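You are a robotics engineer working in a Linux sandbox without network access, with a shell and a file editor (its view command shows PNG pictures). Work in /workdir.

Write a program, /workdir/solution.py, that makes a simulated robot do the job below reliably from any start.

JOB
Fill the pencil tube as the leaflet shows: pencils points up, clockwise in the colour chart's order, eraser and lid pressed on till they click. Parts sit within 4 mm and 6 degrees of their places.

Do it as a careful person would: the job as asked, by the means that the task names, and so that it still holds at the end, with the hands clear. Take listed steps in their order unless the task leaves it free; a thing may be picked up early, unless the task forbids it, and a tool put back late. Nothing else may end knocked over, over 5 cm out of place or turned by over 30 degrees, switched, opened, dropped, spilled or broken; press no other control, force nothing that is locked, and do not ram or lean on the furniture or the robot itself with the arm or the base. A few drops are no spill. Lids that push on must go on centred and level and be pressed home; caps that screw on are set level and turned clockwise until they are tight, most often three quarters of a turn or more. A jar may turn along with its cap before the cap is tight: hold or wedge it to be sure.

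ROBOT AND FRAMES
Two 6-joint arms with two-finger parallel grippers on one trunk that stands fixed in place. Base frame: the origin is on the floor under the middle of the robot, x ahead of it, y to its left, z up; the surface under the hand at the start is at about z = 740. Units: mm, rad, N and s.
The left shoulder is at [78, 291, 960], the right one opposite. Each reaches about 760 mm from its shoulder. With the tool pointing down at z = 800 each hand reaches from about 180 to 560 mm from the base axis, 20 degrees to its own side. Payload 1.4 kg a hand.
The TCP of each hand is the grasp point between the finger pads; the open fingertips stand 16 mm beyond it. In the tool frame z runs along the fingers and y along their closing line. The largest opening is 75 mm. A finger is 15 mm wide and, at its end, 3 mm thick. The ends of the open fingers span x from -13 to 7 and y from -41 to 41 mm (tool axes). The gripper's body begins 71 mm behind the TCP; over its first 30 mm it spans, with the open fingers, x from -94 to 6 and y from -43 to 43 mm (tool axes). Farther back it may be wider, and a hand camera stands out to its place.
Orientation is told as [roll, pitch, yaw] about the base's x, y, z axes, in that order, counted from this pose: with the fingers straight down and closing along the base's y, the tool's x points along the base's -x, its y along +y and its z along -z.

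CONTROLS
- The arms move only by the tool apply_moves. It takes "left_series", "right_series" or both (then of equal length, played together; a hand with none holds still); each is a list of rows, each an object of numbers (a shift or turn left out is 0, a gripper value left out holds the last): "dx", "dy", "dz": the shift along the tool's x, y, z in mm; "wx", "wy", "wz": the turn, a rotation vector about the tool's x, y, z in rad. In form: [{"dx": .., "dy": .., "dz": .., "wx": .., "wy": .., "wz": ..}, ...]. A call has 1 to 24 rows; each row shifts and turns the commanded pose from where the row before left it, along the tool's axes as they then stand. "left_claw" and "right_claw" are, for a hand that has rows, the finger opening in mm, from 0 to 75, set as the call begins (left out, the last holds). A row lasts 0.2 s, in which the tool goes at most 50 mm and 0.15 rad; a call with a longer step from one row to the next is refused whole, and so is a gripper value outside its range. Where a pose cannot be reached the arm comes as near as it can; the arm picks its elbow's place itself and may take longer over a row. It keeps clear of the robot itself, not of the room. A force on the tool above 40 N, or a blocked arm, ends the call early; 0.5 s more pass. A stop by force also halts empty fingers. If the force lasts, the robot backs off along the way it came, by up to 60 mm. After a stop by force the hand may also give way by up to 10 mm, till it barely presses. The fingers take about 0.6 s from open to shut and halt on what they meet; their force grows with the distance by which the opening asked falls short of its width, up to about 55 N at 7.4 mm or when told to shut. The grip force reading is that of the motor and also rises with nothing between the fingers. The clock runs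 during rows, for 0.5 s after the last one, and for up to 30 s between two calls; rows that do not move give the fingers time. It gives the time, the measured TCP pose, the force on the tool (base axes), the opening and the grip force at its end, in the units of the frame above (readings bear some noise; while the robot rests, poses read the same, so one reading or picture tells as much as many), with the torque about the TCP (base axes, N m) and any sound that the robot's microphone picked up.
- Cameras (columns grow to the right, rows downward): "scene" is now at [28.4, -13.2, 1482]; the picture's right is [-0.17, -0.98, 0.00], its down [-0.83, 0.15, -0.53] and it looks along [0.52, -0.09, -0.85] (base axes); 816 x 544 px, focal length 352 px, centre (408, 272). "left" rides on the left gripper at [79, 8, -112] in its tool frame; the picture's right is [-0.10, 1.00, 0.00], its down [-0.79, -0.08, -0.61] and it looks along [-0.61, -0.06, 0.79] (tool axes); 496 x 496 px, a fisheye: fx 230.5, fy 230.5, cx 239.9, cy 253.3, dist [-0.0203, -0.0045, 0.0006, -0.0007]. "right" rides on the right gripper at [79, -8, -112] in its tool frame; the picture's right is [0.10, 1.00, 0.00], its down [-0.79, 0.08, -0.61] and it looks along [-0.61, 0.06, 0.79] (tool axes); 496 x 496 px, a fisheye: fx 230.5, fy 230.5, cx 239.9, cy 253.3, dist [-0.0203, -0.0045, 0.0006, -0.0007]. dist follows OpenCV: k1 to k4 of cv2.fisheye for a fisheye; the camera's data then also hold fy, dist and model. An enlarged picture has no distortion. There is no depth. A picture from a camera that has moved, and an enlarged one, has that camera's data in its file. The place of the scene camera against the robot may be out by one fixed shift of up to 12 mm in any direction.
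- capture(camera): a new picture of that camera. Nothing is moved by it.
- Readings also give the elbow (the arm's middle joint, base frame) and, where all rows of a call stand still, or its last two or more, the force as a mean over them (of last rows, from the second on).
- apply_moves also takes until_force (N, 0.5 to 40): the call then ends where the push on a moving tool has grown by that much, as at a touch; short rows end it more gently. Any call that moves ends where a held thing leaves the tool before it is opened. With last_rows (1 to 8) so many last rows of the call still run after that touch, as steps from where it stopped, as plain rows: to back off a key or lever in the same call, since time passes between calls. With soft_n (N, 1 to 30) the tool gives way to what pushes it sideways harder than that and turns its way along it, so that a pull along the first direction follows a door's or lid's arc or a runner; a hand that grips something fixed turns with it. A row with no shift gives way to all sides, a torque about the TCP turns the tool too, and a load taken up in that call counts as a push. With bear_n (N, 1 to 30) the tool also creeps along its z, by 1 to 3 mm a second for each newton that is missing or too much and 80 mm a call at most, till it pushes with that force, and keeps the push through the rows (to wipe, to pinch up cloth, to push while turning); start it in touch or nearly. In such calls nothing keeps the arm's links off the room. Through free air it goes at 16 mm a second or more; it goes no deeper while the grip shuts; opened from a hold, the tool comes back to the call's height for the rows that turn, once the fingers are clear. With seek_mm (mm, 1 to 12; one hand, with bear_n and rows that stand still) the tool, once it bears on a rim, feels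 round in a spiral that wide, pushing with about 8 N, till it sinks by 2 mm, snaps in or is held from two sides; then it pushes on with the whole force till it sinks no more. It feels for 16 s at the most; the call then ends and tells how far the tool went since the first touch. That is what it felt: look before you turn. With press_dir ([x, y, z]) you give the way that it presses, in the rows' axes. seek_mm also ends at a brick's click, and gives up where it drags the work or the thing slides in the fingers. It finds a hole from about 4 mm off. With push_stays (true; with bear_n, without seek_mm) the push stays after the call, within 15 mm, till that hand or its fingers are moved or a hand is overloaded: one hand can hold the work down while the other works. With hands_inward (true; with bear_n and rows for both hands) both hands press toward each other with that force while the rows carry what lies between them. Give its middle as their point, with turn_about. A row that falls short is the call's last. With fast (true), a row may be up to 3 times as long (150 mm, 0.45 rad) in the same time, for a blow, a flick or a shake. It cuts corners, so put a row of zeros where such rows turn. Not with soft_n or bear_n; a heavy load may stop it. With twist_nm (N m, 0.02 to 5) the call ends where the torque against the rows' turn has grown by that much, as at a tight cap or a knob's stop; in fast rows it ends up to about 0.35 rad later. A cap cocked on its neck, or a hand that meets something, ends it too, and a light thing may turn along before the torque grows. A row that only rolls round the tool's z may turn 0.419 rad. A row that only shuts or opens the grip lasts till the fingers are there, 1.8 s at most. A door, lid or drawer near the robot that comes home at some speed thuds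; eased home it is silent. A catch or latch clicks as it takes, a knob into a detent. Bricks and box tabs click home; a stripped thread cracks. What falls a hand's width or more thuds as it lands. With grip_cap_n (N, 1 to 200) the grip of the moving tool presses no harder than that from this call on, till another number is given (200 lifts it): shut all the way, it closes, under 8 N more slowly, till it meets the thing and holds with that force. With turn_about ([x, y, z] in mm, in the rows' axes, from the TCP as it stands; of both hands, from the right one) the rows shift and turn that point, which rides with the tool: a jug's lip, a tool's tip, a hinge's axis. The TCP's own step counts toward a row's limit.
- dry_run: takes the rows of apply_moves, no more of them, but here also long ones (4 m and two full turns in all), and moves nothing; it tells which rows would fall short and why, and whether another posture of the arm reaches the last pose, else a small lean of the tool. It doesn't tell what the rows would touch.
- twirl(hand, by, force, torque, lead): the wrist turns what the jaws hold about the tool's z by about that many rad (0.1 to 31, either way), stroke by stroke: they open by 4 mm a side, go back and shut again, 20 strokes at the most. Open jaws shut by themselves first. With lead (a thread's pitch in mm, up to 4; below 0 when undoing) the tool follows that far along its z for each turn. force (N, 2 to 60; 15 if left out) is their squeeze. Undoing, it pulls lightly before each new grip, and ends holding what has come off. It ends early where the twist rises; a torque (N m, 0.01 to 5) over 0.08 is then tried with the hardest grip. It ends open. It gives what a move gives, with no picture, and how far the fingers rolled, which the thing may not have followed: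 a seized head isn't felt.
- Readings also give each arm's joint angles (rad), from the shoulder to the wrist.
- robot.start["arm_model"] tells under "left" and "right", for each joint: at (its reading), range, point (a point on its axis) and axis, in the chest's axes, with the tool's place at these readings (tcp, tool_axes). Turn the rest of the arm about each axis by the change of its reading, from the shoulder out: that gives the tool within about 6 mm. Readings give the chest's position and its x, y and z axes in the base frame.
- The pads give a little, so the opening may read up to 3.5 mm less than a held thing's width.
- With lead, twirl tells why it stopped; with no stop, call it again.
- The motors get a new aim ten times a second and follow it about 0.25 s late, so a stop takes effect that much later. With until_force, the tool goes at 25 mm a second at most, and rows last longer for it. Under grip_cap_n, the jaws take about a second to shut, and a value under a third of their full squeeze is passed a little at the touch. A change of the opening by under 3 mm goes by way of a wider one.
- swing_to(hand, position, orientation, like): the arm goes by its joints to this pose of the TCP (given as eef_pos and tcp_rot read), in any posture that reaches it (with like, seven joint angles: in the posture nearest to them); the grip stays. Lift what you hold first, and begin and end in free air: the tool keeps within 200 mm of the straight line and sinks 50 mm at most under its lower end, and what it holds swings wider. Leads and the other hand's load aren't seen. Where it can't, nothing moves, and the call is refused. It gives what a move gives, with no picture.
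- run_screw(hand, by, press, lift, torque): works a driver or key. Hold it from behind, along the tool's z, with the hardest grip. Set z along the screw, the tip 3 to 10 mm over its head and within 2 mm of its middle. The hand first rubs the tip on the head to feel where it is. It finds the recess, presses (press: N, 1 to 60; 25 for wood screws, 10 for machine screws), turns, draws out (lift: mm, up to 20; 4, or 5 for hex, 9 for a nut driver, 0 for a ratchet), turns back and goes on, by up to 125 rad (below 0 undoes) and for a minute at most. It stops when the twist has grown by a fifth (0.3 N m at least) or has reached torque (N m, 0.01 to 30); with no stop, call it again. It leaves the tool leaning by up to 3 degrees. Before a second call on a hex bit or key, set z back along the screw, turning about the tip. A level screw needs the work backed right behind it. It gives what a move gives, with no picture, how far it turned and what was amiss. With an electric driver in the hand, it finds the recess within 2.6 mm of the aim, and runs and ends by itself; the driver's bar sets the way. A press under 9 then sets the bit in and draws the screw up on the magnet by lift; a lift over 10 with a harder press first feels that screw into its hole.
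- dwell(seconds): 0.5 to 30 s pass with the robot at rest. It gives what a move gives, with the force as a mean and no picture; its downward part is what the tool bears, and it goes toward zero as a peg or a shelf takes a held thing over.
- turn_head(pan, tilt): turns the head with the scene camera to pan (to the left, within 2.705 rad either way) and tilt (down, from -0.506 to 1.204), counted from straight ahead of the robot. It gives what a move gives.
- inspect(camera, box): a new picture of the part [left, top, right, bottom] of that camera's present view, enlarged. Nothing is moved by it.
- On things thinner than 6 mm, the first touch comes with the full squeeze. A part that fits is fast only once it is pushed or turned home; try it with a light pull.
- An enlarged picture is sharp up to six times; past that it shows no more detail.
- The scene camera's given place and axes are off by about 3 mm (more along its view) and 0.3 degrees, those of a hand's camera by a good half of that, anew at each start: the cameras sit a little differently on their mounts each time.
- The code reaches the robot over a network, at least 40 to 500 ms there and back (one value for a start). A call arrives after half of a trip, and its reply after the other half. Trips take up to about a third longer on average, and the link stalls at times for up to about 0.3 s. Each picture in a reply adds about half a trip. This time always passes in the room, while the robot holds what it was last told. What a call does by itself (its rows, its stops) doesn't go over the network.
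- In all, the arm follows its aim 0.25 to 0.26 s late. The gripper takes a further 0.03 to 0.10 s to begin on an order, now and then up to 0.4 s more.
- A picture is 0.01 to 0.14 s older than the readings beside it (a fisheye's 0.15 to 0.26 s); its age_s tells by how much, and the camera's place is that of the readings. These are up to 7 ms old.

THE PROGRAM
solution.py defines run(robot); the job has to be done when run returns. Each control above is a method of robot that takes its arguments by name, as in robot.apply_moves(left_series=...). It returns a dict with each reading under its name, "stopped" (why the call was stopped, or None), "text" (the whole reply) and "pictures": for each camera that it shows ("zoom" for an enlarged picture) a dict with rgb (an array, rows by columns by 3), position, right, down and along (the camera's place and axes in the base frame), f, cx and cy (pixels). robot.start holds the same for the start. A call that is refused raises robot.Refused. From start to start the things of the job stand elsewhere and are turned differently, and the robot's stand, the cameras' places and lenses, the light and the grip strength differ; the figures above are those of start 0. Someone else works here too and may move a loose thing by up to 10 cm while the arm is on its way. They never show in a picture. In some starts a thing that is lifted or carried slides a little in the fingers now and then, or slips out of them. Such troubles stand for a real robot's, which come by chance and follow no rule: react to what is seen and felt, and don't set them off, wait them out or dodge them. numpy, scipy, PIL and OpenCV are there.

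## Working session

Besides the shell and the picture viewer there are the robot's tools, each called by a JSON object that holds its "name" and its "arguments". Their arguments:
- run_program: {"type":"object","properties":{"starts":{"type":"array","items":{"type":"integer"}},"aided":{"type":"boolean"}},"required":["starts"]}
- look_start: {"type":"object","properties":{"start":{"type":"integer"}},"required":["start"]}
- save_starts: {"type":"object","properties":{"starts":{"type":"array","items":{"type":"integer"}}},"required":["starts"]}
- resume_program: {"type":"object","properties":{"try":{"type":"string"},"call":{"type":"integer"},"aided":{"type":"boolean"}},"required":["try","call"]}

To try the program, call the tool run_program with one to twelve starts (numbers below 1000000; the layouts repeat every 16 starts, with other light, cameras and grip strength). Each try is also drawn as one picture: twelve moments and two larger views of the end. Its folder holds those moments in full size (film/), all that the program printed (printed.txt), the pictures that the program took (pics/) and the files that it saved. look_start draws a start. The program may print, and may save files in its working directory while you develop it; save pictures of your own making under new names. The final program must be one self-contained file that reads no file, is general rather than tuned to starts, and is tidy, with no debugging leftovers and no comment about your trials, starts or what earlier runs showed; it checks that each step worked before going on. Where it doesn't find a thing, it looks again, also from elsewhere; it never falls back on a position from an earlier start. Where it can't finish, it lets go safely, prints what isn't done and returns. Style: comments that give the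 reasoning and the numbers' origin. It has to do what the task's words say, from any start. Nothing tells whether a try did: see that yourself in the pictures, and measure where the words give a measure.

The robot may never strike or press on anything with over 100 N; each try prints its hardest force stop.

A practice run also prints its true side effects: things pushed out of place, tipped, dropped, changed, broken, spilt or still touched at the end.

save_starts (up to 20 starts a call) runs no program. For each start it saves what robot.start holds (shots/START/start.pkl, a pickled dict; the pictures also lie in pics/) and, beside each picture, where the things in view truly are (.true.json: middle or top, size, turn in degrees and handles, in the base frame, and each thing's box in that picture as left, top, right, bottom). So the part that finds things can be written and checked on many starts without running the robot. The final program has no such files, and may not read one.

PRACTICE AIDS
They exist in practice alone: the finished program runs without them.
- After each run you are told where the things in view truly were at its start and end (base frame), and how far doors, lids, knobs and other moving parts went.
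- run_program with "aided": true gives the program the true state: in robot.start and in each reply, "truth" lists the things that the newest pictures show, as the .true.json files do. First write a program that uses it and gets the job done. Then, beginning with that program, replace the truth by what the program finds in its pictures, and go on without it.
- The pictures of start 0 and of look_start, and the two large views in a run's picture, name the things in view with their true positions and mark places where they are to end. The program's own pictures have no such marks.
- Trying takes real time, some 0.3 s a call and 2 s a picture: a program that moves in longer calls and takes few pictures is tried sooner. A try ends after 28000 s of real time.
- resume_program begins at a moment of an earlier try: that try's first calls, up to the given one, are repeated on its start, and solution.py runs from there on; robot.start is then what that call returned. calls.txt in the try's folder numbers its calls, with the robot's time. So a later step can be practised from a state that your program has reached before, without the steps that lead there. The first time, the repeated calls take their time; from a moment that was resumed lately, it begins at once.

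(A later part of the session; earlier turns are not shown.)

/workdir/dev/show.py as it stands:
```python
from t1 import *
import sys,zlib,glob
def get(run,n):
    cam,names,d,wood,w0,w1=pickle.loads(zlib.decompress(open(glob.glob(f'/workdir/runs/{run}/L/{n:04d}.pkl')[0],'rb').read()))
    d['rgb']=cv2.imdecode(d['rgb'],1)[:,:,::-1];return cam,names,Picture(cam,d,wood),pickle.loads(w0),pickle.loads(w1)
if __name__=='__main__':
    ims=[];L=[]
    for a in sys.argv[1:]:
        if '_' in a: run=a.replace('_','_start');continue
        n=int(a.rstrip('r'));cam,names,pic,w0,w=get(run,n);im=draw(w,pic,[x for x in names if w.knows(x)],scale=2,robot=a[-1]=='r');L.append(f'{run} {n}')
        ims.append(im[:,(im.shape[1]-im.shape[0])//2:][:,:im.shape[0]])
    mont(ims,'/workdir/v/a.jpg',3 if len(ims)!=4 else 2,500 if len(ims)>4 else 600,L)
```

{"name": "run_program", "arguments": {"starts": [32,33,36,40,43,45,50,51,53,55,57,60], "aided": true}}

```text
start 32: the program ran to its end; ended at 1460 s after 966 calls; force stops 0; side effects: none; picture: runs/024_start32/film.png
truly, at the start (base frame, mm): round stone holder middle [500.0, -155.0, 755.0], turned -93.0 degrees; short card tube middle [336.0, -186.0, 784.0], turned -6.0 degrees; ten-hole insert middle [665.0, -321.0, 796.0], turned 175.0 degrees; red drawing pencil middle [519.0, 103.0, 761.0], turned -89.0 degrees; orange drawing pencil middle [521.0, 7.0, 761.0], turned -89.0 degrees; yellow drawing pencil middle [519.0, 175.0, 761.0], turned -89.0 degrees; green drawing pencil middle [520.0, 55.0, 761.0], turned -89.0 degrees; teal drawing pencil middle [521.0, -41.0, 761.0], turned -89.0 degrees; blue drawing pencil middle [519.0, 127.0, 761.0], turned -89.0 degrees; purple drawing pencil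 middle [520.0, 31.0, 761.0], turned -89.0 degrees; pink drawing pencil middle [519.0, 151.0, 761.0], turned -89.0 degrees; brown drawing pencil middle [521.0, -17.0, 761.0], turned -89.0 degrees; black drawing pencil middle [520.0, 79.0, 761.0], turned -89.0 degrees; round cap eraser middle [642.0, -141.0, 752.0], turned 79.0 degrees; tall clear lid middle [569.0, -530.0, 801.0], turned -104.0 degrees; tube tray middle [515.0, -340.0, 747.0], turned -90.0 degrees
truly, at the end (base frame, mm): round stone holder middle [501.0, -155.0, 755.0], turned -93.0 degrees; short card tube middle [501.0, -156.0, 794.0], turned -5.0 degrees; ten-hole insert middle [501.0, -156.0, 810.0], turned -127.0 degrees; red drawing pencil middle [484.0, -161.0, 844.0], turned -104.0 degrees; orange drawing pencil middle [485.0, -150.0, 844.0], turned -119.0 degrees; yellow drawing pencil middle [491.0, -141.0, 844.0], turned -134.0 degrees; green drawing pencil middle [501.0, -138.0, 844.0], turned -132.0 degrees; teal drawing pencil middle [512.0, -142.0, 844.0], turned -108.0 degrees; blue drawing pencil middle [518.0, -151.0, 844.0], turned -135.0 degrees; purple drawing pencil middle [517.0, -162.0, 844.0], turned -122.0 degrees; pink drawing pencil middle [512.0, -170.0, 844.0], turned -132.0 degrees; brown drawing pencil middle [501.0, -173.0, 844.0], turned -138.0 degrees; black drawing pencil middle [491.0, -170.0, 844.0], turned -137.0 degrees; round cap eraser middle [501.0, -156.0, 870.0], turned 87.0 degrees; tall clear lid middle [501.0, -156.0, 879.0], turned -35.0 degrees; teal t-shirt middle [524.0, -720.0, 775.0]
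966 The pencil tube is filled and closed.

start 33: the program ran to its end; ended at 1317 s after 987 calls; force stops 0; side effects: none; picture: runs/024_start33/film.png
truly, at the start (base frame, mm): round stone holder middle [533.0, -146.0, 755.0], turned -92.0 degrees; short card tube middle [654.0, -231.0, 784.0], turned -140.0 degrees; ten-hole insert middle [370.0, -213.0, 796.0], turned 157.0 degrees; red drawing pencil middle [520.0, 101.0, 761.0], turned -90.0 degrees; orange drawing pencil middle [520.0, 5.0, 761.0], turned -90.0 degrees; yellow drawing pencil middle [520.0, 173.0, 761.0], turned -90.0 degrees; green drawing pencil middle [520.0, 53.0, 761.0], turned -90.0 degrees; teal drawing pencil middle [520.0, -43.0, 761.0], turned -90.0 degrees; blue drawing pencil middle [520.0, 125.0, 761.0], turned -90.0 degrees; purple drawing pencil middle [520.0, 29.0, 761.0], turned -90.0 degrees; pink drawing pencil middle [520.0, 149.0, 761.0], turned -90.0 degrees; brown drawing pencil middle [520.0, -19.0, 761.0], turned -90.0 degrees; black drawing pencil middle [520.0, 77.0, 761.0], turned -90.0 degrees; round cap eraser middle [615.0, -499.0, 752.0], turned -48.0 degrees; tall clear lid middle [660.0, -364.0, 801.0], turned -88.0 degrees; pencil tray middle [520.0, 65.0, 750.0], turned -90.0 degrees
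truly, at the end (base frame, mm): round stone holder middle [533.0, -146.0, 755.0], turned -92.0 degrees; short card tube middle [533.0, -147.0, 794.0], turned -87.0 degrees; ten-hole insert middle [533.0, -147.0, 810.0], turned 175.0 degrees; red drawing pencil middle [515.0, -145.0, 844.0], turned -135.0 degrees; orange drawing pencil middle [519.0, -135.0, 844.0], turned -117.0 degrees; yellow drawing pencil middle [529.0, -129.0, 844.0], turned -131.0 degrees; green drawing pencil middle [539.0, -131.0, 844.0], turned -135.0 degrees; teal drawing pencil middle [548.0, -138.0, 844.0], turned -134.0 degrees; blue drawing pencil middle [551.0, -148.0, 844.0], turned -136.0 degrees; purple drawing pencil middle [546.0, -158.0, 844.0], turned -134.0 degrees; pink drawing pencil middle [537.0, -164.0, 844.0], turned -144.0 degrees; brown drawing pencil middle [526.0, -163.0, 844.0], turned -138.0 degrees; black drawing pencil middle [518.0, -156.0, 844.0], turned -110.0 degrees; round cap eraser middle [533.0, -147.0, 870.0], turned 9.0 degrees; tall clear lid middle [533.0, -147.0, 879.0], turned -37.0 degrees; teal t-shirt middle [524.0, -720.0, 775.0]
987 The pencil tube is filled and closed.

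start 36: the program ran to its end; ended at 1274 s after 997 calls; force stops 0; side effects: none; picture: runs/024_start36/film.png
truly, at the start (base frame, mm): round stone holder middle [515.0, -50.0, 755.0], turned -90.0 degrees; short card tube middle [551.0, -214.0, 790.0], turned 44.0 degrees; ten-hole insert middle [484.0, -303.0, 802.0], turned -153.0 degrees; red drawing pencil middle [526.0, 197.0, 761.0], turned -94.0 degrees; orange drawing pencil middle [519.0, 101.0, 761.0], turned -94.0 degrees; yellow drawing pencil middle [531.0, 268.0, 761.0], turned -94.0 degrees; green drawing pencil middle [523.0, 149.0, 761.0], turned -94.0 degrees; teal drawing pencil middle [516.0, 53.0, 761.0], turned -94.0 degrees; blue drawing pencil middle [528.0, 220.0, 761.0], turned -94.0 degrees; purple drawing pencil middle [521.0, 125.0, 761.0], turned -94.0 degrees; pink drawing pencil middle [529.0, 244.0, 761.0], turned -94.0 degrees; brown drawing pencil middle [518.0, 77.0, 761.0], turned -94.0 degrees; black drawing pencil middle [524.0, 173.0, 761.0], turned -94.0 degrees; round cap eraser middle [419.0, -77.0, 752.0], turned 163.0 degrees; tall clear lid middle [652.0, -217.0, 801.0], turned -168.0 degrees; pencil tray middle [524.0, 161.0, 750.0], turned -94.0 degrees
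truly, at the end (base frame, mm): round stone holder middle [515.0, -50.0, 755.0], turned -90.0 degrees; short card tube middle [516.0, -50.0, 794.0], turned 87.0 degrees; ten-hole insert middle [516.0, -50.0, 810.0], turned -99.0 degrees; red drawing pencil middle [498.0, -52.0, 844.0], turned -74.0 degrees; orange drawing pencil middle [500.0, -42.0, 844.0], turned -99.0 degrees; yellow drawing pencil middle [508.0, -34.0, 844.0], turned -107.0 degrees; green drawing pencil middle [518.0, -32.0, 844.0], turned -122.0 degrees; teal drawing pencil middle [528.0, -37.0, 844.0], turned -122.0 degrees; blue drawing pencil middle [533.0, -47.0, 844.0], turned -123.0 degrees; purple drawing pencil middle [532.0, -58.0, 844.0], turned -125.0 degrees; pink drawing pencil middle [524.0, -66.0, 844.0], turned -123.0 degrees; brown drawing pencil middle [513.0, -68.0, 844.0], turned 176.0 degrees; black drawing pencil middle [503.0, -62.0, 844.0], turned 95.0 degrees; round cap eraser middle [516.0, -50.0, 870.0], turned -169.0 degrees; tall clear lid middle [516.0, -50.0, 879.0], turned -116.0 degrees; teal t-shirt middle [524.0, -620.0, 775.0]
997 The pencil tube is filled and closed.

start 40: the program ran to its end; ended at 1365 s after 966 calls; force stops 0; side effects: none; picture: runs/024_start40/film.png
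truly, at the start (base frame, mm): round stone holder middle [525.0, -153.0, 755.0], turned -93.0 degrees; short card tube middle [569.0, -305.0, 790.0], turned -108.0 degrees; ten-hole insert middle [358.0, -390.0, 796.0], turned -7.0 degrees; red drawing pencil middle [532.0, 104.0, 761.0], turned -85.0 degrees; orange drawing pencil middle [541.0, 8.0, 761.0], turned -85.0 degrees; yellow drawing pencil middle [525.0, 175.0, 761.0], turned -85.0 degrees; green drawing pencil middle [536.0, 56.0, 761.0], turned -85.0 degrees; teal drawing pencil middle [545.0, -40.0, 761.0], turned -85.0 degrees; blue drawing pencil middle [530.0, 127.0, 761.0], turned -85.0 degrees; purple drawing pencil middle [538.0, 32.0, 761.0], turned -85.0 degrees; pink drawing pencil middle [527.0, 151.0, 761.0], turned -85.0 degrees; brown drawing pencil middle [543.0, -16.0, 761.0], turned -85.0 degrees; black drawing pencil middle [534.0, 80.0, 761.0], turned -85.0 degrees; round cap eraser middle [625.0, -531.0, 752.0], turned 32.0 degrees; tall clear lid middle [401.0, -142.0, 801.0], turned -31.0 degrees; pencil tray middle [536.0, 68.0, 750.0], turned -85.0 degrees
truly, at the end (base frame, mm): round stone holder middle [525.0, -153.0, 755.0], turned -93.0 degrees; short card tube middle [526.0, -152.0, 794.0], turned -35.0 degrees; ten-hole insert middle [526.0, -152.0, 810.0], turned 66.0 degrees; red drawing pencil middle [508.0, -150.0, 844.0], turned -87.0 degrees; orange drawing pencil middle [513.0, -140.0, 844.0], turned -95.0 degrees; yellow drawing pencil middle [522.0, -135.0, 844.0], turned -107.0 degrees; green drawing pencil middle [533.0, -136.0, 844.0], turned -121.0 degrees; teal drawing pencil middle [541.0, -143.0, 844.0], turned -104.0 degrees; blue drawing pencil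 middle [543.0, -154.0, 844.0], turned -99.0 degrees; purple drawing pencil middle [539.0, -165.0, 844.0], turned -96.0 degrees; pink drawing pencil middle [530.0, -170.0, 844.0], turned -117.0 degrees; brown drawing pencil middle [519.0, -169.0, 844.0], turned -135.0 degrees; black drawing pencil middle [510.0, -161.0, 844.0], turned -131.0 degrees; round cap eraser middle [526.0, -152.0, 870.0], turned 114.0 degrees; tall clear lid middle [526.0, -152.0, 879.0], turned -8.0 degrees; teal t-shirt middle [524.0, -720.0, 775.0]
966 The pencil tube is filled and closed.

start 43: the program ran to its end; ended at 1398 s after 981 calls; force stops 0; side effects: none; picture: runs/024_start43/film.png
truly, at the start (base frame, mm): round stone holder middle [516.0, -101.0, 755.0], turned 92.0 degrees; short card tube middle [534.0, -219.0, 790.0], turned 43.0 degrees; ten-hole insert middle [370.0, -318.0, 796.0], turned 13.0 degrees; red drawing pencil middle [537.0, 154.0, 761.0], turned -82.0 degrees; orange drawing pencil middle [551.0, 59.0, 761.0], turned -82.0 degrees; yellow drawing pencil middle [527.0, 226.0, 761.0], turned -82.0 degrees; green drawing pencil middle [544.0, 107.0, 761.0], turned -82.0 degrees; teal drawing pencil middle [558.0, 12.0, 761.0], turned -82.0 degrees; blue drawing pencil middle [534.0, 178.0, 761.0], turned -82.0 degrees; purple drawing pencil middle [548.0, 83.0, 761.0], turned -82.0 degrees; pink drawing pencil middle [530.0, 202.0, 761.0], turned -82.0 degrees; brown drawing pencil middle [555.0, 36.0, 761.0], turned -82.0 degrees; black drawing pencil middle [541.0, 131.0, 761.0], turned -82.0 degrees; round cap eraser middle [603.0, -162.0, 752.0], turned -163.0 degrees; tall clear lid middle [640.0, -312.0, 801.0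], turned -114.0 degrees; tube tray middle [515.0, -290.0, 747.0], turned -90.0 degrees
truly, at the end (base frame, mm): round stone holder middle [516.0, -101.0, 755.0], turned 92.0 degrees; short card tube middle [517.0, -101.0, 794.0], turned 77.0 degrees; ten-hole insert middle [517.0, -101.0, 810.0], turned 60.0 degrees; red drawing pencil middle [499.0, -97.0, 844.0], turned -105.0 degrees; orange drawing pencil middle [505.0, -88.0, 844.0], turned -132.0 degrees; yellow drawing pencil middle [515.0, -83.0, 844.0], turned -126.0 degrees; green drawing pencil middle [526.0, -85.0, 844.0], turned 169.0 degrees; teal drawing pencil middle [534.0, -93.0, 844.0], turned -99.0 degrees; blue drawing pencil middle [535.0, -104.0, 844.0], turned -137.0 degrees; purple drawing pencil middle [529.0, -114.0, 844.0], turned -107.0 degrees; pink drawing pencil middle [519.0, -119.0, 844.0], turned -133.0 degrees; brown drawing pencil middle [508.0, -116.0, 844.0], turned -140.0 degrees; black drawing pencil middle [501.0, -108.0, 844.0], turned -161.0 degrees; round cap eraser middle [517.0, -101.0, 870.0], turned -155.0 degrees; tall clear lid middle [517.0, -101.0, 879.0], turned -59.0 degrees; teal t-shirt middle [524.0, -670.0, 775.0]
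981 The pencil tube is filled and closed.

start 45: the program ran to its end; ended at 1790 s after 1213 calls; force stops 1, the hardest at 40 N; side effects: none; picture: runs/024_start45/film.png
truly, at the start (base frame, mm): round stone holder middle [627.0, -152.0, 755.0], turned 5.0 degrees; short card tube middle [519.0, -206.0, 784.0], turned -5.0 degrees; ten-hole insert middle [345.0, -509.0, 796.0], turned -69.0 degrees; red drawing pencil middle [520.0, 101.0, 761.0], turned -90.0 degrees; orange drawing pencil middle [520.0, 5.0, 761.0], turned -90.0 degrees; yellow drawing pencil middle [520.0, 173.0, 761.0], turned -90.0 degrees; green drawing pencil middle [520.0, 53.0, 761.0], turned -90.0 degrees; teal drawing pencil middle [520.0, -43.0, 761.0], turned -90.0 degrees; blue drawing pencil middle [520.0, 125.0, 761.0], turned -90.0 degrees; purple drawing pencil middle [520.0, 29.0, 761.0], turned -90.0 degrees; pink drawing pencil middle [520.0, 149.0, 761.0], turned -90.0 degrees; brown drawing pencil middle [520.0, -19.0, 761.0], turned -90.0 degrees; black drawing pencil middle [520.0, 77.0, 761.0], turned -90.0 degrees; round cap eraser middle [510.0, -147.0, 752.0], turned -128.0 degrees; tall clear lid middle [532.0, -371.0, 807.0], turned -32.0 degrees; tube tray middle [516.0, -340.0, 747.0], turned -90.0 degrees
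truly, at the end (base frame, mm): round stone holder middle [627.0, -152.0, 755.0], turned 5.0 degrees; short card tube middle [628.0, -152.0, 794.0], turned 0.0 degrees; ten-hole insert middle [628.0, -152.0, 810.0], turned 29.0 degrees; red drawing pencil middle [610.0, -150.0, 844.0], turned -12.0 degrees; orange drawing pencil middle [615.0, -140.0, 844.0], turned -114.0 degrees; yellow drawing pencil middle [624.0, -134.0, 844.0], turned -101.0 degrees; green drawing pencil middle [635.0, -136.0, 844.0], turned -131.0 degrees; teal drawing pencil middle [644.0, -143.0, 844.0], turned -130.0 degrees; blue drawing pencil middle [646.0, -154.0, 844.0], turned -73.0 degrees; purple drawing pencil middle [641.0, -164.0, 844.0], turned -179.0 degrees; pink drawing pencil middle [631.0, -170.0, 844.0], turned -119.0 degrees; brown drawing pencil middle [620.0, -168.0, 844.0], turned -143.0 degrees; black drawing pencil middle [612.0, -161.0, 844.0], turned -113.0 degrees; round cap eraser middle [628.0, -152.0, 870.0], turned -111.0 degrees; tall clear lid middle [628.0, -152.0, 879.0], turned 26.0 degrees; teal t-shirt middle [524.0, -720.0, 775.0]
705 blue: the right hand was held up
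772 purple: the left arm was stopped: stopped in row 3 (left hand): the force on the tool passed its limit at 40 N (the readings are from after the stop); the commanded pose is now the measured one
1213 The pencil tube is filled and closed.

start 50: the program ran to its end; ended at 1359 s after 1020 calls; force stops 0; side effects: none; picture: runs/024_start50/film.png
truly, at the start (base frame, mm): round stone holder middle [459.0, -99.0, 755.0], turned 98.0 degrees; short card tube middle [550.0, -284.0, 790.0], turned 104.0 degrees; ten-hole insert middle [378.0, -262.0, 796.0], turned 13.0 degrees; red drawing pencil middle [520.0, 151.0, 761.0], turned -90.0 degrees; orange drawing pencil middle [520.0, 55.0, 761.0], turned -90.0 degrees; yellow drawing pencil middle [520.0, 223.0, 761.0], turned -90.0 degrees; green drawing pencil middle [520.0, 103.0, 761.0], turned -90.0 degrees; teal drawing pencil middle [520.0, 7.0, 761.0], turned -90.0 degrees; blue drawing pencil middle [520.0, 175.0, 761.0], turned -90.0 degrees; purple drawing pencil middle [520.0, 79.0, 761.0], turned -90.0 degrees; pink drawing pencil middle [520.0, 199.0, 761.0], turned -90.0 degrees; brown drawing pencil middle [520.0, 31.0, 761.0], turned -90.0 degrees; black drawing pencil middle [520.0, 127.0, 761.0], turned -90.0 degrees; round cap eraser middle [649.0, -183.0, 752.0], turned 30.0 degrees; tall clear lid middle [422.0, -488.0, 801.0], turned -89.0 degrees; tube tray middle [515.0, -290.0, 747.0], turned -90.0 degrees
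truly, at the end (base frame, mm): round stone holder middle [459.0, -99.0, 755.0], turned 98.0 degrees; short card tube middle [459.0, -100.0, 794.0], turned 155.0 degrees; ten-hole insert middle [459.0, -100.0, 810.0], turned 62.0 degrees; red drawing pencil middle [441.0, -97.0, 844.0], turned -84.0 degrees; orange drawing pencil middle [446.0, -87.0, 844.0], turned -124.0 degrees; yellow drawing pencil middle [457.0, -82.0, 844.0], turned -120.0 degrees; green drawing pencil middle [466.0, -85.0, 844.0], turned -88.0 degrees; teal drawing pencil middle [475.0, -92.0, 844.0], turned -123.0 degrees; blue drawing pencil middle [476.0, -103.0, 844.0], turned -106.0 degrees; purple drawing pencil middle [471.0, -112.0, 844.0], turned -124.0 degrees; pink drawing pencil middle [461.0, -117.0, 844.0], turned -108.0 degrees; brown drawing pencil middle [450.0, -116.0, 844.0], turned -106.0 degrees; black drawing pencil middle [442.0, -108.0, 844.0], turned -74.0 degrees; round cap eraser middle [459.0, -100.0, 870.0], turned 85.0 degrees; tall clear lid middle [459.0, -100.0, 879.0], turned -11.0 degrees; teal t-shirt middle [524.0, -670.0, 775.0]
1020 The pencil tube is filled and closed.

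start 51: the program ran to its end; ended at 1418 s after 1004 calls; force stops 0; side effects: none; picture: runs/024_start51/film.png
truly, at the start (base frame, mm): round stone holder middle [505.0, -155.0, 755.0], turned -87.0 degrees; short card tube middle [514.0, -407.0, 790.0], turned -50.0 degrees; ten-hole insert middle [393.0, -124.0, 796.0], turned -9.0 degrees; red drawing pencil middle [520.0, 101.0, 761.0], turned -90.0 degrees; orange drawing pencil middle [520.0, 5.0, 761.0], turned -90.0 degrees; yellow drawing pencil middle [520.0, 173.0, 761.0], turned -90.0 degrees; green drawing pencil middle [520.0, 53.0, 761.0], turned -90.0 degrees; teal drawing pencil middle [520.0, -43.0, 761.0], turned -90.0 degrees; blue drawing pencil middle [520.0, 125.0, 761.0], turned -90.0 degrees; purple drawing pencil middle [520.0, 29.0, 761.0], turned -90.0 degrees; pink drawing pencil middle [520.0, 149.0, 761.0], turned -90.0 degrees; brown drawing pencil middle [520.0, -19.0, 761.0], turned -90.0 degrees; black drawing pencil middle [520.0, 77.0, 761.0], turned -90.0 degrees; round cap eraser middle [673.0, -240.0, 752.0], turned -68.0 degrees; tall clear lid middle [650.0, -318.0, 801.0], turned -161.0 degrees; tube tray middle [515.0, -340.0, 747.0], turned -90.0 degrees
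truly, at the end (base frame, mm): round stone holder middle [505.0, -155.0, 755.0], turned -87.0 degrees; short card tube middle [505.0, -155.0, 794.0], turned 6.0 degrees; ten-hole insert middle [505.0, -155.0, 810.0], turned 6.0 degrees; red drawing pencil middle [487.0, -157.0, 844.0], turned -167.0 degrees; orange drawing pencil middle [490.0, -146.0, 844.0], turned -129.0 degrees; yellow drawing pencil middle [498.0, -139.0, 844.0], turned -140.0 degrees; green drawing pencil middle [509.0, -137.0, 844.0], turned -162.0 degrees; teal drawing pencil middle [519.0, -143.0, 844.0], turned 165.0 degrees; blue drawing pencil middle [523.0, -153.0, 844.0], turned -124.0 degrees; purple drawing pencil middle [521.0, -164.0, 844.0], turned -127.0 degrees; pink drawing pencil middle [513.0, -171.0, 844.0], turned -109.0 degrees; brown drawing pencil middle [502.0, -172.0, 844.0], turned -143.0 degrees; black drawing pencil middle [492.0, -167.0, 844.0], turned -140.0 degrees; round cap eraser middle [505.0, -155.0, 870.0], turned 0.0 degrees; tall clear lid middle [505.0, -155.0, 879.0], turned -113.0 degrees; teal t-shirt middle [524.0, -720.0, 775.0]
1004 The pencil tube is filled and closed.

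start 53: the program ran to its end; ended at 1376 s after 1032 calls; force stops 1, the hardest at 40 N; side effects: none; picture: runs/024_start53/film.png
truly, at the start (base frame, mm): round stone holder middle [375.0, -151.0, 755.0], turned 81.0 degrees; short card tube middle [606.0, -151.0, 784.0], turned -153.0 degrees; ten-hole insert middle [350.0, -323.0, 796.0], turned -129.0 degrees; red drawing pencil middle [520.0, 101.0, 761.0], turned -90.0 degrees; orange drawing pencil middle [520.0, 5.0, 761.0], turned -90.0 degrees; yellow drawing pencil middle [520.0, 173.0, 761.0], turned -90.0 degrees; green drawing pencil middle [520.0, 53.0, 761.0], turned -90.0 degrees; teal drawing pencil middle [520.0, -43.0, 761.0], turned -90.0 degrees; blue drawing pencil middle [520.0, 125.0, 761.0], turned -90.0 degrees; purple drawing pencil middle [520.0, 29.0, 761.0], turned -90.0 degrees; pink drawing pencil middle [520.0, 149.0, 761.0], turned -90.0 degrees; brown drawing pencil middle [520.0, -19.0, 761.0], turned -90.0 degrees; black drawing pencil middle [520.0, 77.0, 761.0], turned -90.0 degrees; round cap eraser middle [570.0, -552.0, 752.0], turned 126.0 degrees; tall clear lid middle [652.0, -503.0, 801.0], turned -59.0 degrees; pencil tray middle [520.0, 65.0, 750.0], turned -90.0 degrees
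truly, at the end (base frame, mm): round stone holder middle [375.0, -151.0, 755.0], turned 81.0 degrees; short card tube middle [376.0, -151.0, 794.0], turned -126.0 degrees; ten-hole insert middle [376.0, -151.0, 810.0], turned -63.0 degrees; red drawing pencil middle [358.0, -153.0, 844.0], turned -100.0 degrees; orange drawing pencil middle [360.0, -143.0, 844.0], turned -105.0 degrees; yellow drawing pencil middle [368.0, -134.0, 844.0], turned -104.0 degrees; green drawing pencil middle [379.0, -133.0, 844.0], turned -108.0 degrees; teal drawing pencil middle [389.0, -138.0, 844.0], turned -136.0 degrees; blue drawing pencil middle [394.0, -148.0, 844.0], turned -129.0 degrees; purple drawing pencil middle [392.0, -159.0, 844.0], turned -139.0 degrees; pink drawing pencil middle [384.0, -166.0, 844.0], turned -86.0 degrees; brown drawing pencil middle [373.0, -169.0, 844.0], turned -139.0 degrees; black drawing pencil middle [363.0, -164.0, 844.0], turned -109.0 degrees; round cap eraser middle [376.0, -151.0, 870.0], turned -125.0 degrees; tall clear lid middle [376.0, -151.0, 879.0], turned 5.0 degrees; teal t-shirt middle [524.0, -720.0, 775.0]
546 blue: the left arm was stopped: stopped in row 3 (left hand): the force on the tool passed its limit at 40 N (the readings are from after the stop); the commanded pose is now the measured one
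879 brown: the brown does not sit home
1032 The pencil tube is filled and closed.

start 55: the program ran to its end; ended at 1566 s after 1025 calls; force stops 0; side effects: none; picture: runs/024_start55/film.png
truly, at the start (base frame, mm): round stone holder middle [557.0, -253.0, 755.0], turned -84.0 degrees; short card tube middle [642.0, -437.0, 784.0], turned 66.0 degrees; ten-hole insert middle [621.0, -634.0, 796.0], turned -110.0 degrees; red drawing pencil middle [519.0, -3.0, 761.0], turned -90.0 degrees; orange drawing pencil middle [519.0, -99.0, 761.0], turned -90.0 degrees; yellow drawing pencil middle [520.0, 69.0, 761.0], turned -90.0 degrees; green drawing pencil middle [519.0, -51.0, 761.0], turned -90.0 degrees; teal drawing pencil middle [519.0, -147.0, 761.0], turned -90.0 degrees; blue drawing pencil middle [520.0, 21.0, 761.0], turned -90.0 degrees; purple drawing pencil middle [519.0, -75.0, 761.0], turned -90.0 degrees; pink drawing pencil middle [520.0, 45.0, 761.0], turned -90.0 degrees; brown drawing pencil middle [519.0, -123.0, 761.0], turned -90.0 degrees; black drawing pencil middle [519.0, -27.0, 761.0], turned -90.0 degrees; round cap eraser middle [553.0, -516.0, 758.0], turned -28.0 degrees; tall clear lid middle [366.0, -352.0, 801.0], turned -145.0 degrees; tube tray middle [515.0, -440.0, 747.0], turned -90.0 degrees
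truly, at the end (base frame, mm): round stone holder middle [557.0, -253.0, 755.0], turned -84.0 degrees; short card tube middle [558.0, -253.0, 794.0], turned 145.0 degrees; ten-hole insert middle [558.0, -253.0, 810.0], turned -20.0 degrees; red drawing pencil middle [541.0, -258.0, 844.0], turned -84.0 degrees; orange drawing pencil middle [541.0, -247.0, 844.0], turned -140.0 degrees; yellow drawing pencil middle [548.0, -238.0, 844.0], turned -96.0 degrees; green drawing pencil middle [558.0, -236.0, 844.0], turned -110.0 degrees; teal drawing pencil middle [569.0, -239.0, 844.0], turned -140.0 degrees; blue drawing pencil middle [576.0, -247.0, 844.0], turned -123.0 degrees; purple drawing pencil middle [574.0, -259.0, 844.0], turned -119.0 degrees; pink drawing pencil middle [568.0, -268.0, 844.0], turned -112.0 degrees; brown drawing pencil middle [557.0, -271.0, 844.0], turned -145.0 degrees; black drawing pencil middle [547.0, -268.0, 844.0], turned -95.0 degrees; round cap eraser middle [558.0, -253.0, 870.0], turned 55.0 degrees; tall clear lid middle [558.0, -253.0, 879.0], turned -99.0 degrees; tube tray middle [515.0, -440.0, 747.0], turned -90.0 degrees
32 tube: the right camera does not show the tube where it was
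524 teal: the teal has missed its hole
1025 The pencil tube is filled and closed.

start 57: the program ran to its end; ended at 1417 s after 811 calls; force stops 0; side effects: none; picture: runs/024_start57/film.png
truly, at the start (base frame, mm): round stone holder middle [631.0, 131.0, 755.0], turned 139.0 degrees; short card tube middle [392.0, 103.0, 784.0], turned 44.0 degrees; red drawing pencil middle [437.0, 297.0, 761.0], turned -45.0 degrees; orange drawing pencil middle [505.0, 229.0, 761.0], turned -45.0 degrees; yellow drawing pencil middle [387.0, 348.0, 761.0], turned -45.0 degrees; green drawing pencil middle [471.0, 263.0, 761.0], turned -45.0 degrees; teal drawing pencil middle [539.0, 195.0, 761.0], turned -45.0 degrees; blue drawing pencil middle [420.0, 314.0, 761.0], turned -45.0 degrees; purple drawing pencil middle [488.0, 246.0, 761.0], turned -45.0 degrees; pink drawing pencil middle [403.0, 331.0, 761.0], turned -45.0 degrees; brown drawing pencil middle [522.0, 212.0, 761.0], turned -45.0 degrees; black drawing pencil middle [454.0, 280.0, 761.0], turned -45.0 degrees; tall clear lid middle [566.0, -28.0, 801.0], turned -57.0 degrees; pencil tray middle [463.0, 272.0, 750.0], turned -45.0 degrees; colour chart middle [669.0, 466.0, 864.0], turned -43.0 degrees
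truly, at the end (base frame, mm): round stone holder middle [632.0, 132.0, 755.0], turned 139.0 degrees; short card tube middle [632.0, 132.0, 794.0], turned 30.0 degrees; ten-hole insert middle [632.0, 132.0, 810.0], turned 178.0 degrees; red drawing pencil middle [437.0, 297.0, 761.0], turned -45.0 degrees; orange drawing pencil middle [505.0, 229.0, 761.0], turned -45.0 degrees; yellow drawing pencil middle [387.0, 348.0, 761.0], turned -45.0 degrees; green drawing pencil middle [471.0, 263.0, 761.0], turned -45.0 degrees; teal drawing pencil middle [539.0, 195.0, 761.0], turned -45.0 degrees; blue drawing pencil middle [420.0, 314.0, 761.0], turned -45.0 degrees; purple drawing pencil middle [488.0, 246.0, 761.0], turned -45.0 degrees; pink drawing pencil middle [403.0, 331.0, 761.0], turned -45.0 degrees; brown drawing pencil middle [522.0, 212.0, 761.0], turned -45.0 degrees; black drawing pencil middle [454.0, 280.0, 761.0], turned -45.0 degrees; round cap eraser middle [269.0, 1.0, 749.0], turned 66.0 degrees; tall clear lid middle [566.0, -28.0, 801.0], turned -57.0 degrees
164 eraser: the left camera does not show the eraser where it was
282 eraser: the eraser does not go home on the insert
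368 eraser: the eraser does not go home on the insert
448 eraser: the eraser does not go home on the insert
535 eraser: the eraser does not go home on the insert
611 eraser: the eraser does not go home on the insert
701 eraser: the eraser does not go home on the insert
789 eraser: the eraser does not go home on the insert
811 Not fitted: eraser, red, orange, yellow, green, teal, blue, purple, pink, brown, black, lid

start 60: the program ran to its end; ended at 1203 s after 908 calls; force stops 0; side effects: none; picture: runs/024_start60/film.png
truly, at the start (base frame, mm): round stone holder middle [500.0, -150.0, 755.0], turned -80.0 degrees; short card tube middle [323.0, -425.0, 784.0], turned -16.0 degrees; ten-hole insert middle [308.0, -122.0, 796.0], turned 134.0 degrees; red drawing pencil middle [520.0, 101.0, 761.0], turned -90.0 degrees; orange drawing pencil middle [520.0, 5.0, 761.0], turned -90.0 degrees; yellow drawing pencil middle [520.0, 173.0, 761.0], turned -90.0 degrees; green drawing pencil middle [520.0, 53.0, 761.0], turned -90.0 degrees; teal drawing pencil middle [520.0, -43.0, 761.0], turned -90.0 degrees; blue drawing pencil middle [520.0, 125.0, 761.0], turned -90.0 degrees; purple drawing pencil middle [520.0, 29.0, 761.0], turned -90.0 degrees; pink drawing pencil middle [520.0, 149.0, 761.0], turned -90.0 degrees; brown drawing pencil middle [520.0, -19.0, 761.0], turned -90.0 degrees; black drawing pencil middle [520.0, 77.0, 761.0], turned -90.0 degrees; round cap eraser middle [535.0, -499.0, 752.0], turned 116.0 degrees; tall clear lid middle [478.0, -325.0, 807.0], turned -6.0 degrees; pencil tray middle [520.0, 65.0, 750.0], turned -90.0 degrees
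truly, at the end (base frame, mm): round stone holder middle [500.0, -150.0, 755.0], turned -80.0 degrees; short card tube middle [500.0, -150.0, 794.0], turned 89.0 degrees; ten-hole insert middle [500.0, -150.0, 810.0], turned 126.0 degrees; red drawing pencil middle [484.0, -145.0, 844.0], turned -104.0 degrees; orange drawing pencil middle [490.0, -136.0, 844.0], turned -99.0 degrees; yellow drawing pencil middle [500.0, -133.0, 844.0], turned -104.0 degrees; green drawing pencil middle [512.0, -135.0, 844.0], turned -111.0 degrees; teal drawing pencil middle [518.0, -145.0, 844.0], turned -106.0 degrees; blue drawing pencil middle [517.0, -156.0, 844.0], turned -129.0 degrees; purple drawing pencil middle [510.0, -165.0, 844.0], turned -133.0 degrees; pink drawing pencil middle [501.0, -169.0, 844.0], turned -112.0 degrees; brown drawing pencil middle [490.0, -164.0, 844.0], turned -107.0 degrees; black drawing pencil middle [483.0, -156.0, 844.0], turned -104.0 degrees; round cap eraser middle [500.0, -150.0, 870.0], turned -175.0 degrees; tall clear lid middle [500.0, -150.0, 879.0], turned 45.0 degrees; teal t-shirt middle [524.0, -720.0, 775.0]
908 The pencil tube is filled and closed.
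```

```bash
cd /workdir/runs; seg(){ awk -v a=$2 -v b=$3 '$1+0>=a && $1+0<=b' $1/log.txt | cut -c1-165; }; n=$(grep '== fit eraser' 024_start57/log.txt | head -1 | cut -d' ' -f1); seg 024_start57 $n 245
```

```text
124 LOOK scene f1874 insert:q0.87/102 d0.4 tube:q0.88/132 d0.3 | [0.2 0.2 4.1] lean [-1 -1] sd [0.5 0.5 0.3] T[  0 -14  -1]
124 == fit eraser
125 LOOK scene f1881 eraser:q0.88/34 d1.1  T[  0 -14  -1]
125 == take eraser 40
126 TRAVEL right t=276.9 to [ 589.  -120.7  869.3] room 0.90 w40.2 
127 LOOK right f615 eraser:q0.91/34 d12.8  T[ -1 -13  -1]
128  sr 6.0 12.1 -4.3 -25.8 > 2.3 -1.1 0.8 r 10 2 2 
129  sr 6.0 14.4 -5.4 -25.0 > 1.3 -0.0 -0.1 r 1 -2 3 
130 LOOK right f1850 eraser:q0.91/34 d1.1  T[ -1 -13  -1]
131  sr 2.5 13.0 3.9 -33.9 > 1.6 0.1 -0.1 r 1 -1 1 
132 LOOK right f1850 eraser:q0.92/34 d1.0  T[ -1 -13  -1]
133  sr 1.8 8.6 3.1 -23.2 > 0.1 0.3 -2.2 r -1 6 3 
134  sr 1.8 0.1 0.3 -2.2 > -2.7 -1.3 -4.2 r -7 13 7 
135  sr 1.8 -2.7 -1.3 -4.2 > -0.9 -0.4 -1.3 r -1 8 0 
136 LOOK right f1850 eraser:q0.89/36 d1.0  T[ -1 -13  -1]
137 CLAW right (0, 40) w16.0 grip 40.3 F[-4.  -0.2  2.7] 
138  sr 8.0 0.0 0.0 35.0 > 0.4 -0.8 -1.2 r -4 13 1 
138 == set_down
139 TRAVEL right t=301.3 to [ 250.9 -533.2 1057. ] room 0.74 w16.0 
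141 LOOK right f1336 eraser:q0.99/17 d1.8 | [-685.5 -368.9  282.4] lean [-15 127] sd [7.8 6.7 8. ] T[-5 -2 -4]
143 TRAVEL right t=334.6 to [376.7  -4.1 793.4] room 1.09 w16.0 
144  sr 2.0 4.1 2.0 -11.9 > 5.7 5.1 10.7 r 22 -32 -6 
145  sr 2.0 9.7 7.1 -1.2 > 0.6 -0.9 -0.7 r -9 10 -2 
146  sr 1.5 0.6 -0.9 -4.1 > -0.9 -1.7 -1.3 r -12 15 1 F -1 -1 2 push 0 z -7.6 
147  sr 1.5 -0.9 -1.7 -4.1 > 0.7 -0.7 -0.4 r -3 8 -3 F -3 -2 2 push 0 z -11.3 
148  sr 1.5 0.7 -0.7 -4.0 > 0.3 -0.3 -3.6 r -3 8 -3 F -3 -4 4 push 0 z -11.7 
150 CLAW right (40,) w40.2 grip 0.0 F[ 0.  -1.5  0.3] 
151  sr 8.0 -8.9 -0.1 23.1 > 0.7 1.5 1.5 r 3 -5 -2 
152  sr 8.0 -4.1 0.7 12.3 > 1.3 4.0 4.4 r 17 -15 1 
153  sr 8.0 -2.8 4.7 16.7 > -0.3 -0.7 0.6 r 0 2 0 
155 TRAVEL right t=359.6 to [ 254.3 -536.7 1056.1] room 0.74 w40.2 
157 LOOK scene f1874 eraser:q0.91/34 d1.8  T[  1 -10   0]
157 == take eraser 40
158 TRAVEL left t=371.3 to [348.2  39.8 863.9] room 0.72 w39.9 
159 LOOK left f1588 eraser:q0.95/34 d1.2  T[  1 -11   0]
160  sl 6.0 7.2 -7.1 -24.7 > -0.6 1.5 -1.5 r 24 14 7 
161  sl 6.0 6.5 -5.7 -26.1 > 2.2 -1.6 1.4 r -2 -13 7 
162 LOOK left f1850 eraser:q0.84/34 d1.5  T[  1 -10   0]
163  sl 2.5 15.9 -14.2 -31.7 > 1.0 -1.0 0.3 r 4 -5 21 
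164 LOOK left f1850 eraser:q0.09/36 d0.2  T[ 22 -96  -3]
164 PRINT eraser: the left camera does not show the eraser where it was
164 == recover
166 CLAW left (51.9,) w51.9 grip 0.1 F[-2.4  2.7  0.5] 
167  sl 8.0 -8.7 8.4 21.6 > 0.2 1.0 -3.5 r 6 9 -2 
168  sl 8.0 -8.4 9.4 18.1 > -0.0 0.5 -0.6 r -4 1 -3 
169 TRAVEL left t=392.5 to [ 245.7  542.9 1053.3] room 0.74 w51.9 
171 LOOK scene f1874 holder:q0.82/93 d0.1  T[  1 -14   0]
171 == fit eraser
172 LOOK scene f1874 eraser:q0.10/34 d0.3  T[ 22 -96  -3]
183 CONFIRM eraser True g0.88 [414.7 -95.1 750.4]
183 == take eraser 40
185 TRAVEL right t=428.1 to [393.  -10.2 855.4] room 0.11 w40.2 
186 LOOK right f1480 eraser:q0.68/36 d9.2  T[  2 -11  -4]
187  sr 6.0 1.4 -18.5 -21.1 > 1.4 -1.0 4.8 r 3 -5 0 
188  sr 6.0 2.9 -19.4 -16.3 > -0.8 -1.2 1.2 r 1 2 -0 
189 LOOK right f1850 eraser:q0.69/32 d1.7  T[  2 -11  -4]
190  sr 2.5 3.9 -22.7 -31.2 > 0.6 -0.5 -1.0 r 1 1 -0 
191 LOOK right f1850 eraser:q0.61/32 d2.3  T[  1 -11  -3]
192  sr 1.8 3.8 -14.7 -19.0 > 1.4 0.7 0.9 r -2 -6 -13 
193 LOOK right f1850 eraser:q0.66/36 d0.3  T[  1 -11  -3]
194  sr 1.5 0.6 0.9 -3.7 > -0.9 -1.3 -2.3 r -11 5 -10 F -0 -0 3 push 0 z 760.3 
195  sr 1.5 -0.9 -1.3 -2.3 > -0.6 -0.9 -2.3 r -8 7 -5 F -3 -3 4 push 0 z 760.3 
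197 CLAW right (0, 40) w15.7 grip 38.5 F[-2.5 -2.8  1.7] 
198  sr 8.0 0.0 0.0 35.0 > 0.4 -0.6 -1.0 r -7 8 -5 
198 == approach 0.6631498207240146
200 TRAVEL right t=456.3 to [623.  141.5 911.5] room 0.61 w15.7 
201 LOOK right f1366 eraser:q0.78/23 d0.6 | [  1.6   0.6 139.2] lean [-15  17] sd [2.8 5.4 3.6] T[  4 -14  -6]
202 LOOK right f527 eraser:q0.73/23 d0.2 insert:q0.78/76 d0.4 tube:q0.88/80 d7.1 | [  0.8  -1.5 134.5] lean [-7 37] sd [0.9 0.3 0.3] T[  3 -12  -1]
203  sr 1.5 -1.4 0.9 -15.5 > -1.2 -0.8 -10.5 r -3 9 12 
204  sr 1.5 -1.2 -0.8 -10.5 > -0.4 -0.5 -5.1 r -1 2 15 
205  sr 1.5 -0.4 -0.5 -5.1 > 0.0 -0.7 -1.5 r 2 -2 13 
205 == insert 0.6631498207240146
206 LOOK right f720 eraser:q0.65/21 d0.2 insert:q0.86/61 d0.2 tube:q0.84/70 d0.8 | [  1.    0.  120.9] lean [2 0] sd [0.9 0.3 0.3] T[  3 -12  -1]
207 LOOK scene f1874 eraser:hid insert:hid tube:q0.89/73 d0.1 | [  1.    0.  120.9] lean [2 0] sd [0.9 0.3 0.3] T[  4 -12  -1]
208  sr 0.6 -0.8 -0.6 -6.4 > 0.8 0.3 1.2 r 2 -1 17 
209  sr 0.6 0.8 0.3 1.2 > -0.8 1.3 0.0 r 0 5 22 
210  sr 0.6 -0.8 1.3 0.0 > 0.0 0.1 0.2 r -1 3 17 
210 == sink 0.6631498207240146
211  sr 0.6 0.1 0.2 -4.0 > 0.6 -0.2 -1.3 r -1 2 17 F -7 -4 2 push 0 z 111.6 
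212  sr 0.6 0.6 -0.2 -3.8 > -0.5 -0.5 -3.9 r -3 7 21 F -8 -6 2 push 0 z 111.7 
213  sr 0.6 -0.5 -0.5 -2.0 > -0.1 -0.5 -1.5 r -2 5 20 F -4 -4 3 push 2 z 111.2 
214 LOOK right f836 eraser:q0.60/18 d0.4 insert:q0.74/32 d0.3 tube:q0.85/65 d1.8 | [  0.7  -0.9 111.9] lean [-14   0] sd [1.2 0.3 0.3] T[  3 -12  -1]
215  sr 0.6 -1.0 0.4 -2.0 > -2.7 -1.5 -0.1 r -10 11 17 F -9 -6 6 push 5 z 110.0 
216  sr 0.6 -2.7 -1.5 -3.0 > -2.4 -1.8 -4.5 r -8 8 17 F 0 0 4 push 5 z 111.5 
217 LOOK right f819 eraser:q0.61/18 d0.2 insert:q0.80/32 d0.3 tube:q0.64/68 d0.8 | [  2.3  -0.7 111.9] lean [-21  -6] sd [1.3 0.3 0.3] T[  3 -11  -1]
219  sr 2.0 -3.1 -0.6 4.5 > -0.6 -0.3 2.0 r -7 -0 7 
220 LOOK right f787 eraser:q0.59/18 d0.1 insert:q0.93/34 d0.2 tube:q0.86/75 d3.2 | [ -0.2   1.4 112.2] lean [ 3 -5] sd [1.2 0.3 0.3] T[  3 -12  -1]
221 LOOK scene f1881 eraser:hid insert:hid tube:q0.88/53 d0.2 | [ -0.2   1.4 112.1] lean [ 3 -5] sd [1.2 0.3 0.3] T[  3 -12  -1]
222  sr 0.6 0.9 -1.0 2.4 > 0.3 -0.1 1.1 r -1 -2 7 
222 == sink 0.6631498207240146
223  sr 0.6 0.3 -0.1 -4.0 > -2.5 -1.9 -7.7 r -13 17 7 F 1 2 1 push 0 z 117.1 
224  sr 0.6 -2.5 -1.9 -2.0 > 1.9 0.5 4.5 r 11 -9 4 F -0 -0 -1 push 2 z 110.6 
225  sr 0.6 1.9 0.5 -3.3 > -0.7 -0.8 -6.4 r -2 5 10 F -2 -2 2 push 0 z 113.7 
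226  sr 0.6 -0.7 -0.8 -2.0 > 2.3 0.4 2.1 r 8 -11 11 F 0 -0 2 push 2 z 109.6 
227  sr 0.6 2.2 0.4 -3.0 > -0.7 0.3 -3.0 r 2 -1 20 F -6 -4 2 push 0 z 109.7 
228  sr 0.6 -0.7 0.3 -2.0 > -0.3 -1.3 -1.2 r -2 3 13 F -5 -4 4 push 2 z 108.8 
229  sr 0.6 -0.3 -1.3 -2.0 > -0.7 -1.0 -2.2 r -2 4 17 F -3 -3 3 push 2 z 109.1 
230 LOOK right f863 eraser:q0.69/18 d0.0 insert:q0.90/32 d0.3 tube:q0.93/64 d3.0 | [  1.4  -0.6 111.9] lean [0 1] sd [1.3 0.3 0.3] T[  3 -12  -1]
231  sr 0.6 -1.5 -0.3 -2.0 > -0.8 -0.4 -1.0 r 1 -1 16 F -2 -2 3 push 5 z 110.9 
232  sr 0.6 -0.8 -0.4 -2.0 > -0.8 -0.3 -1.7 r 0 -4 20 F -4 -3 4 push 5 z 110.6 
233 LOOK right f845 eraser:q0.68/20 d0.1 insert:q0.93/32 d0.3 tube:q0.84/67 d1.0 | [  0.9  -0.6 111.8] lean [ 8 -4] sd [1.3 0.3 0.3] T[  2 -12  -1]
235  sr 2.0 -1.9 0.4 3.5 > -2.1 0.6 1.6 r 4 1 12 
236  sr 2.0 -2.1 0.6 1.6 > -0.4 0.4 1.2 r 9 -7 9 
237 LOOK right f778 eraser:q0.72/23 d0.1 insert:q0.46/40 d1.0 tube:q0.50/68 d0.6 | [  0.1  -0.5 115.8] lean [14  4] sd [1.4 1.5 0.6] T[  2 -12  -5]
238 LOOK scene f1874 eraser:hid insert:hid tube:q0.89/66 d0.1 | [  0.   -0.5 115.8] lean [14  4] sd [1.4 1.5 0.6] T[  2 -12  -5]
239  sr 0.6 -0.3 0.4 -1.3 > 0.1 -0.2 -1.2 r -1 0 2 
239 == sink 0.6631498207240146
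240  sr 0.6 0.1 -0.3 -4.0 > -1.0 -0.3 -1.6 r -2 3 3 F -7 -5 2 push 0 z 113.3 
241  sr 0.6 -1.0 -0.3 -3.8 > -0.4 -1.3 -4.1 r -5 3 -4 F 2 1 2 push 0 z 113.6 
242  sr 0.6 -0.4 -1.3 -2.0 > -0.4 -0.4 -1.5 r -2 2 -0 F -1 -0 1 push 2 z 113.1 
243 LOOK right f811 eraser:q0.80/20 d0.0 insert:q0.77/32 d0.2 tube:q0.87/62 d2.8 | [  0.3   2.6 111.9] lean [ 0 -2] sd [1.4 0.3 0.3] T[  2 -12  -1]
245  sr 2.0 0.9 -2.6 4.4 > 0.3 -1.9 2.7 r -2 3 6 
```

```bash
cd /workdir/dev; python show.py 024_57 162 164r 172r 183 186 191
```

```text
(no output)
```

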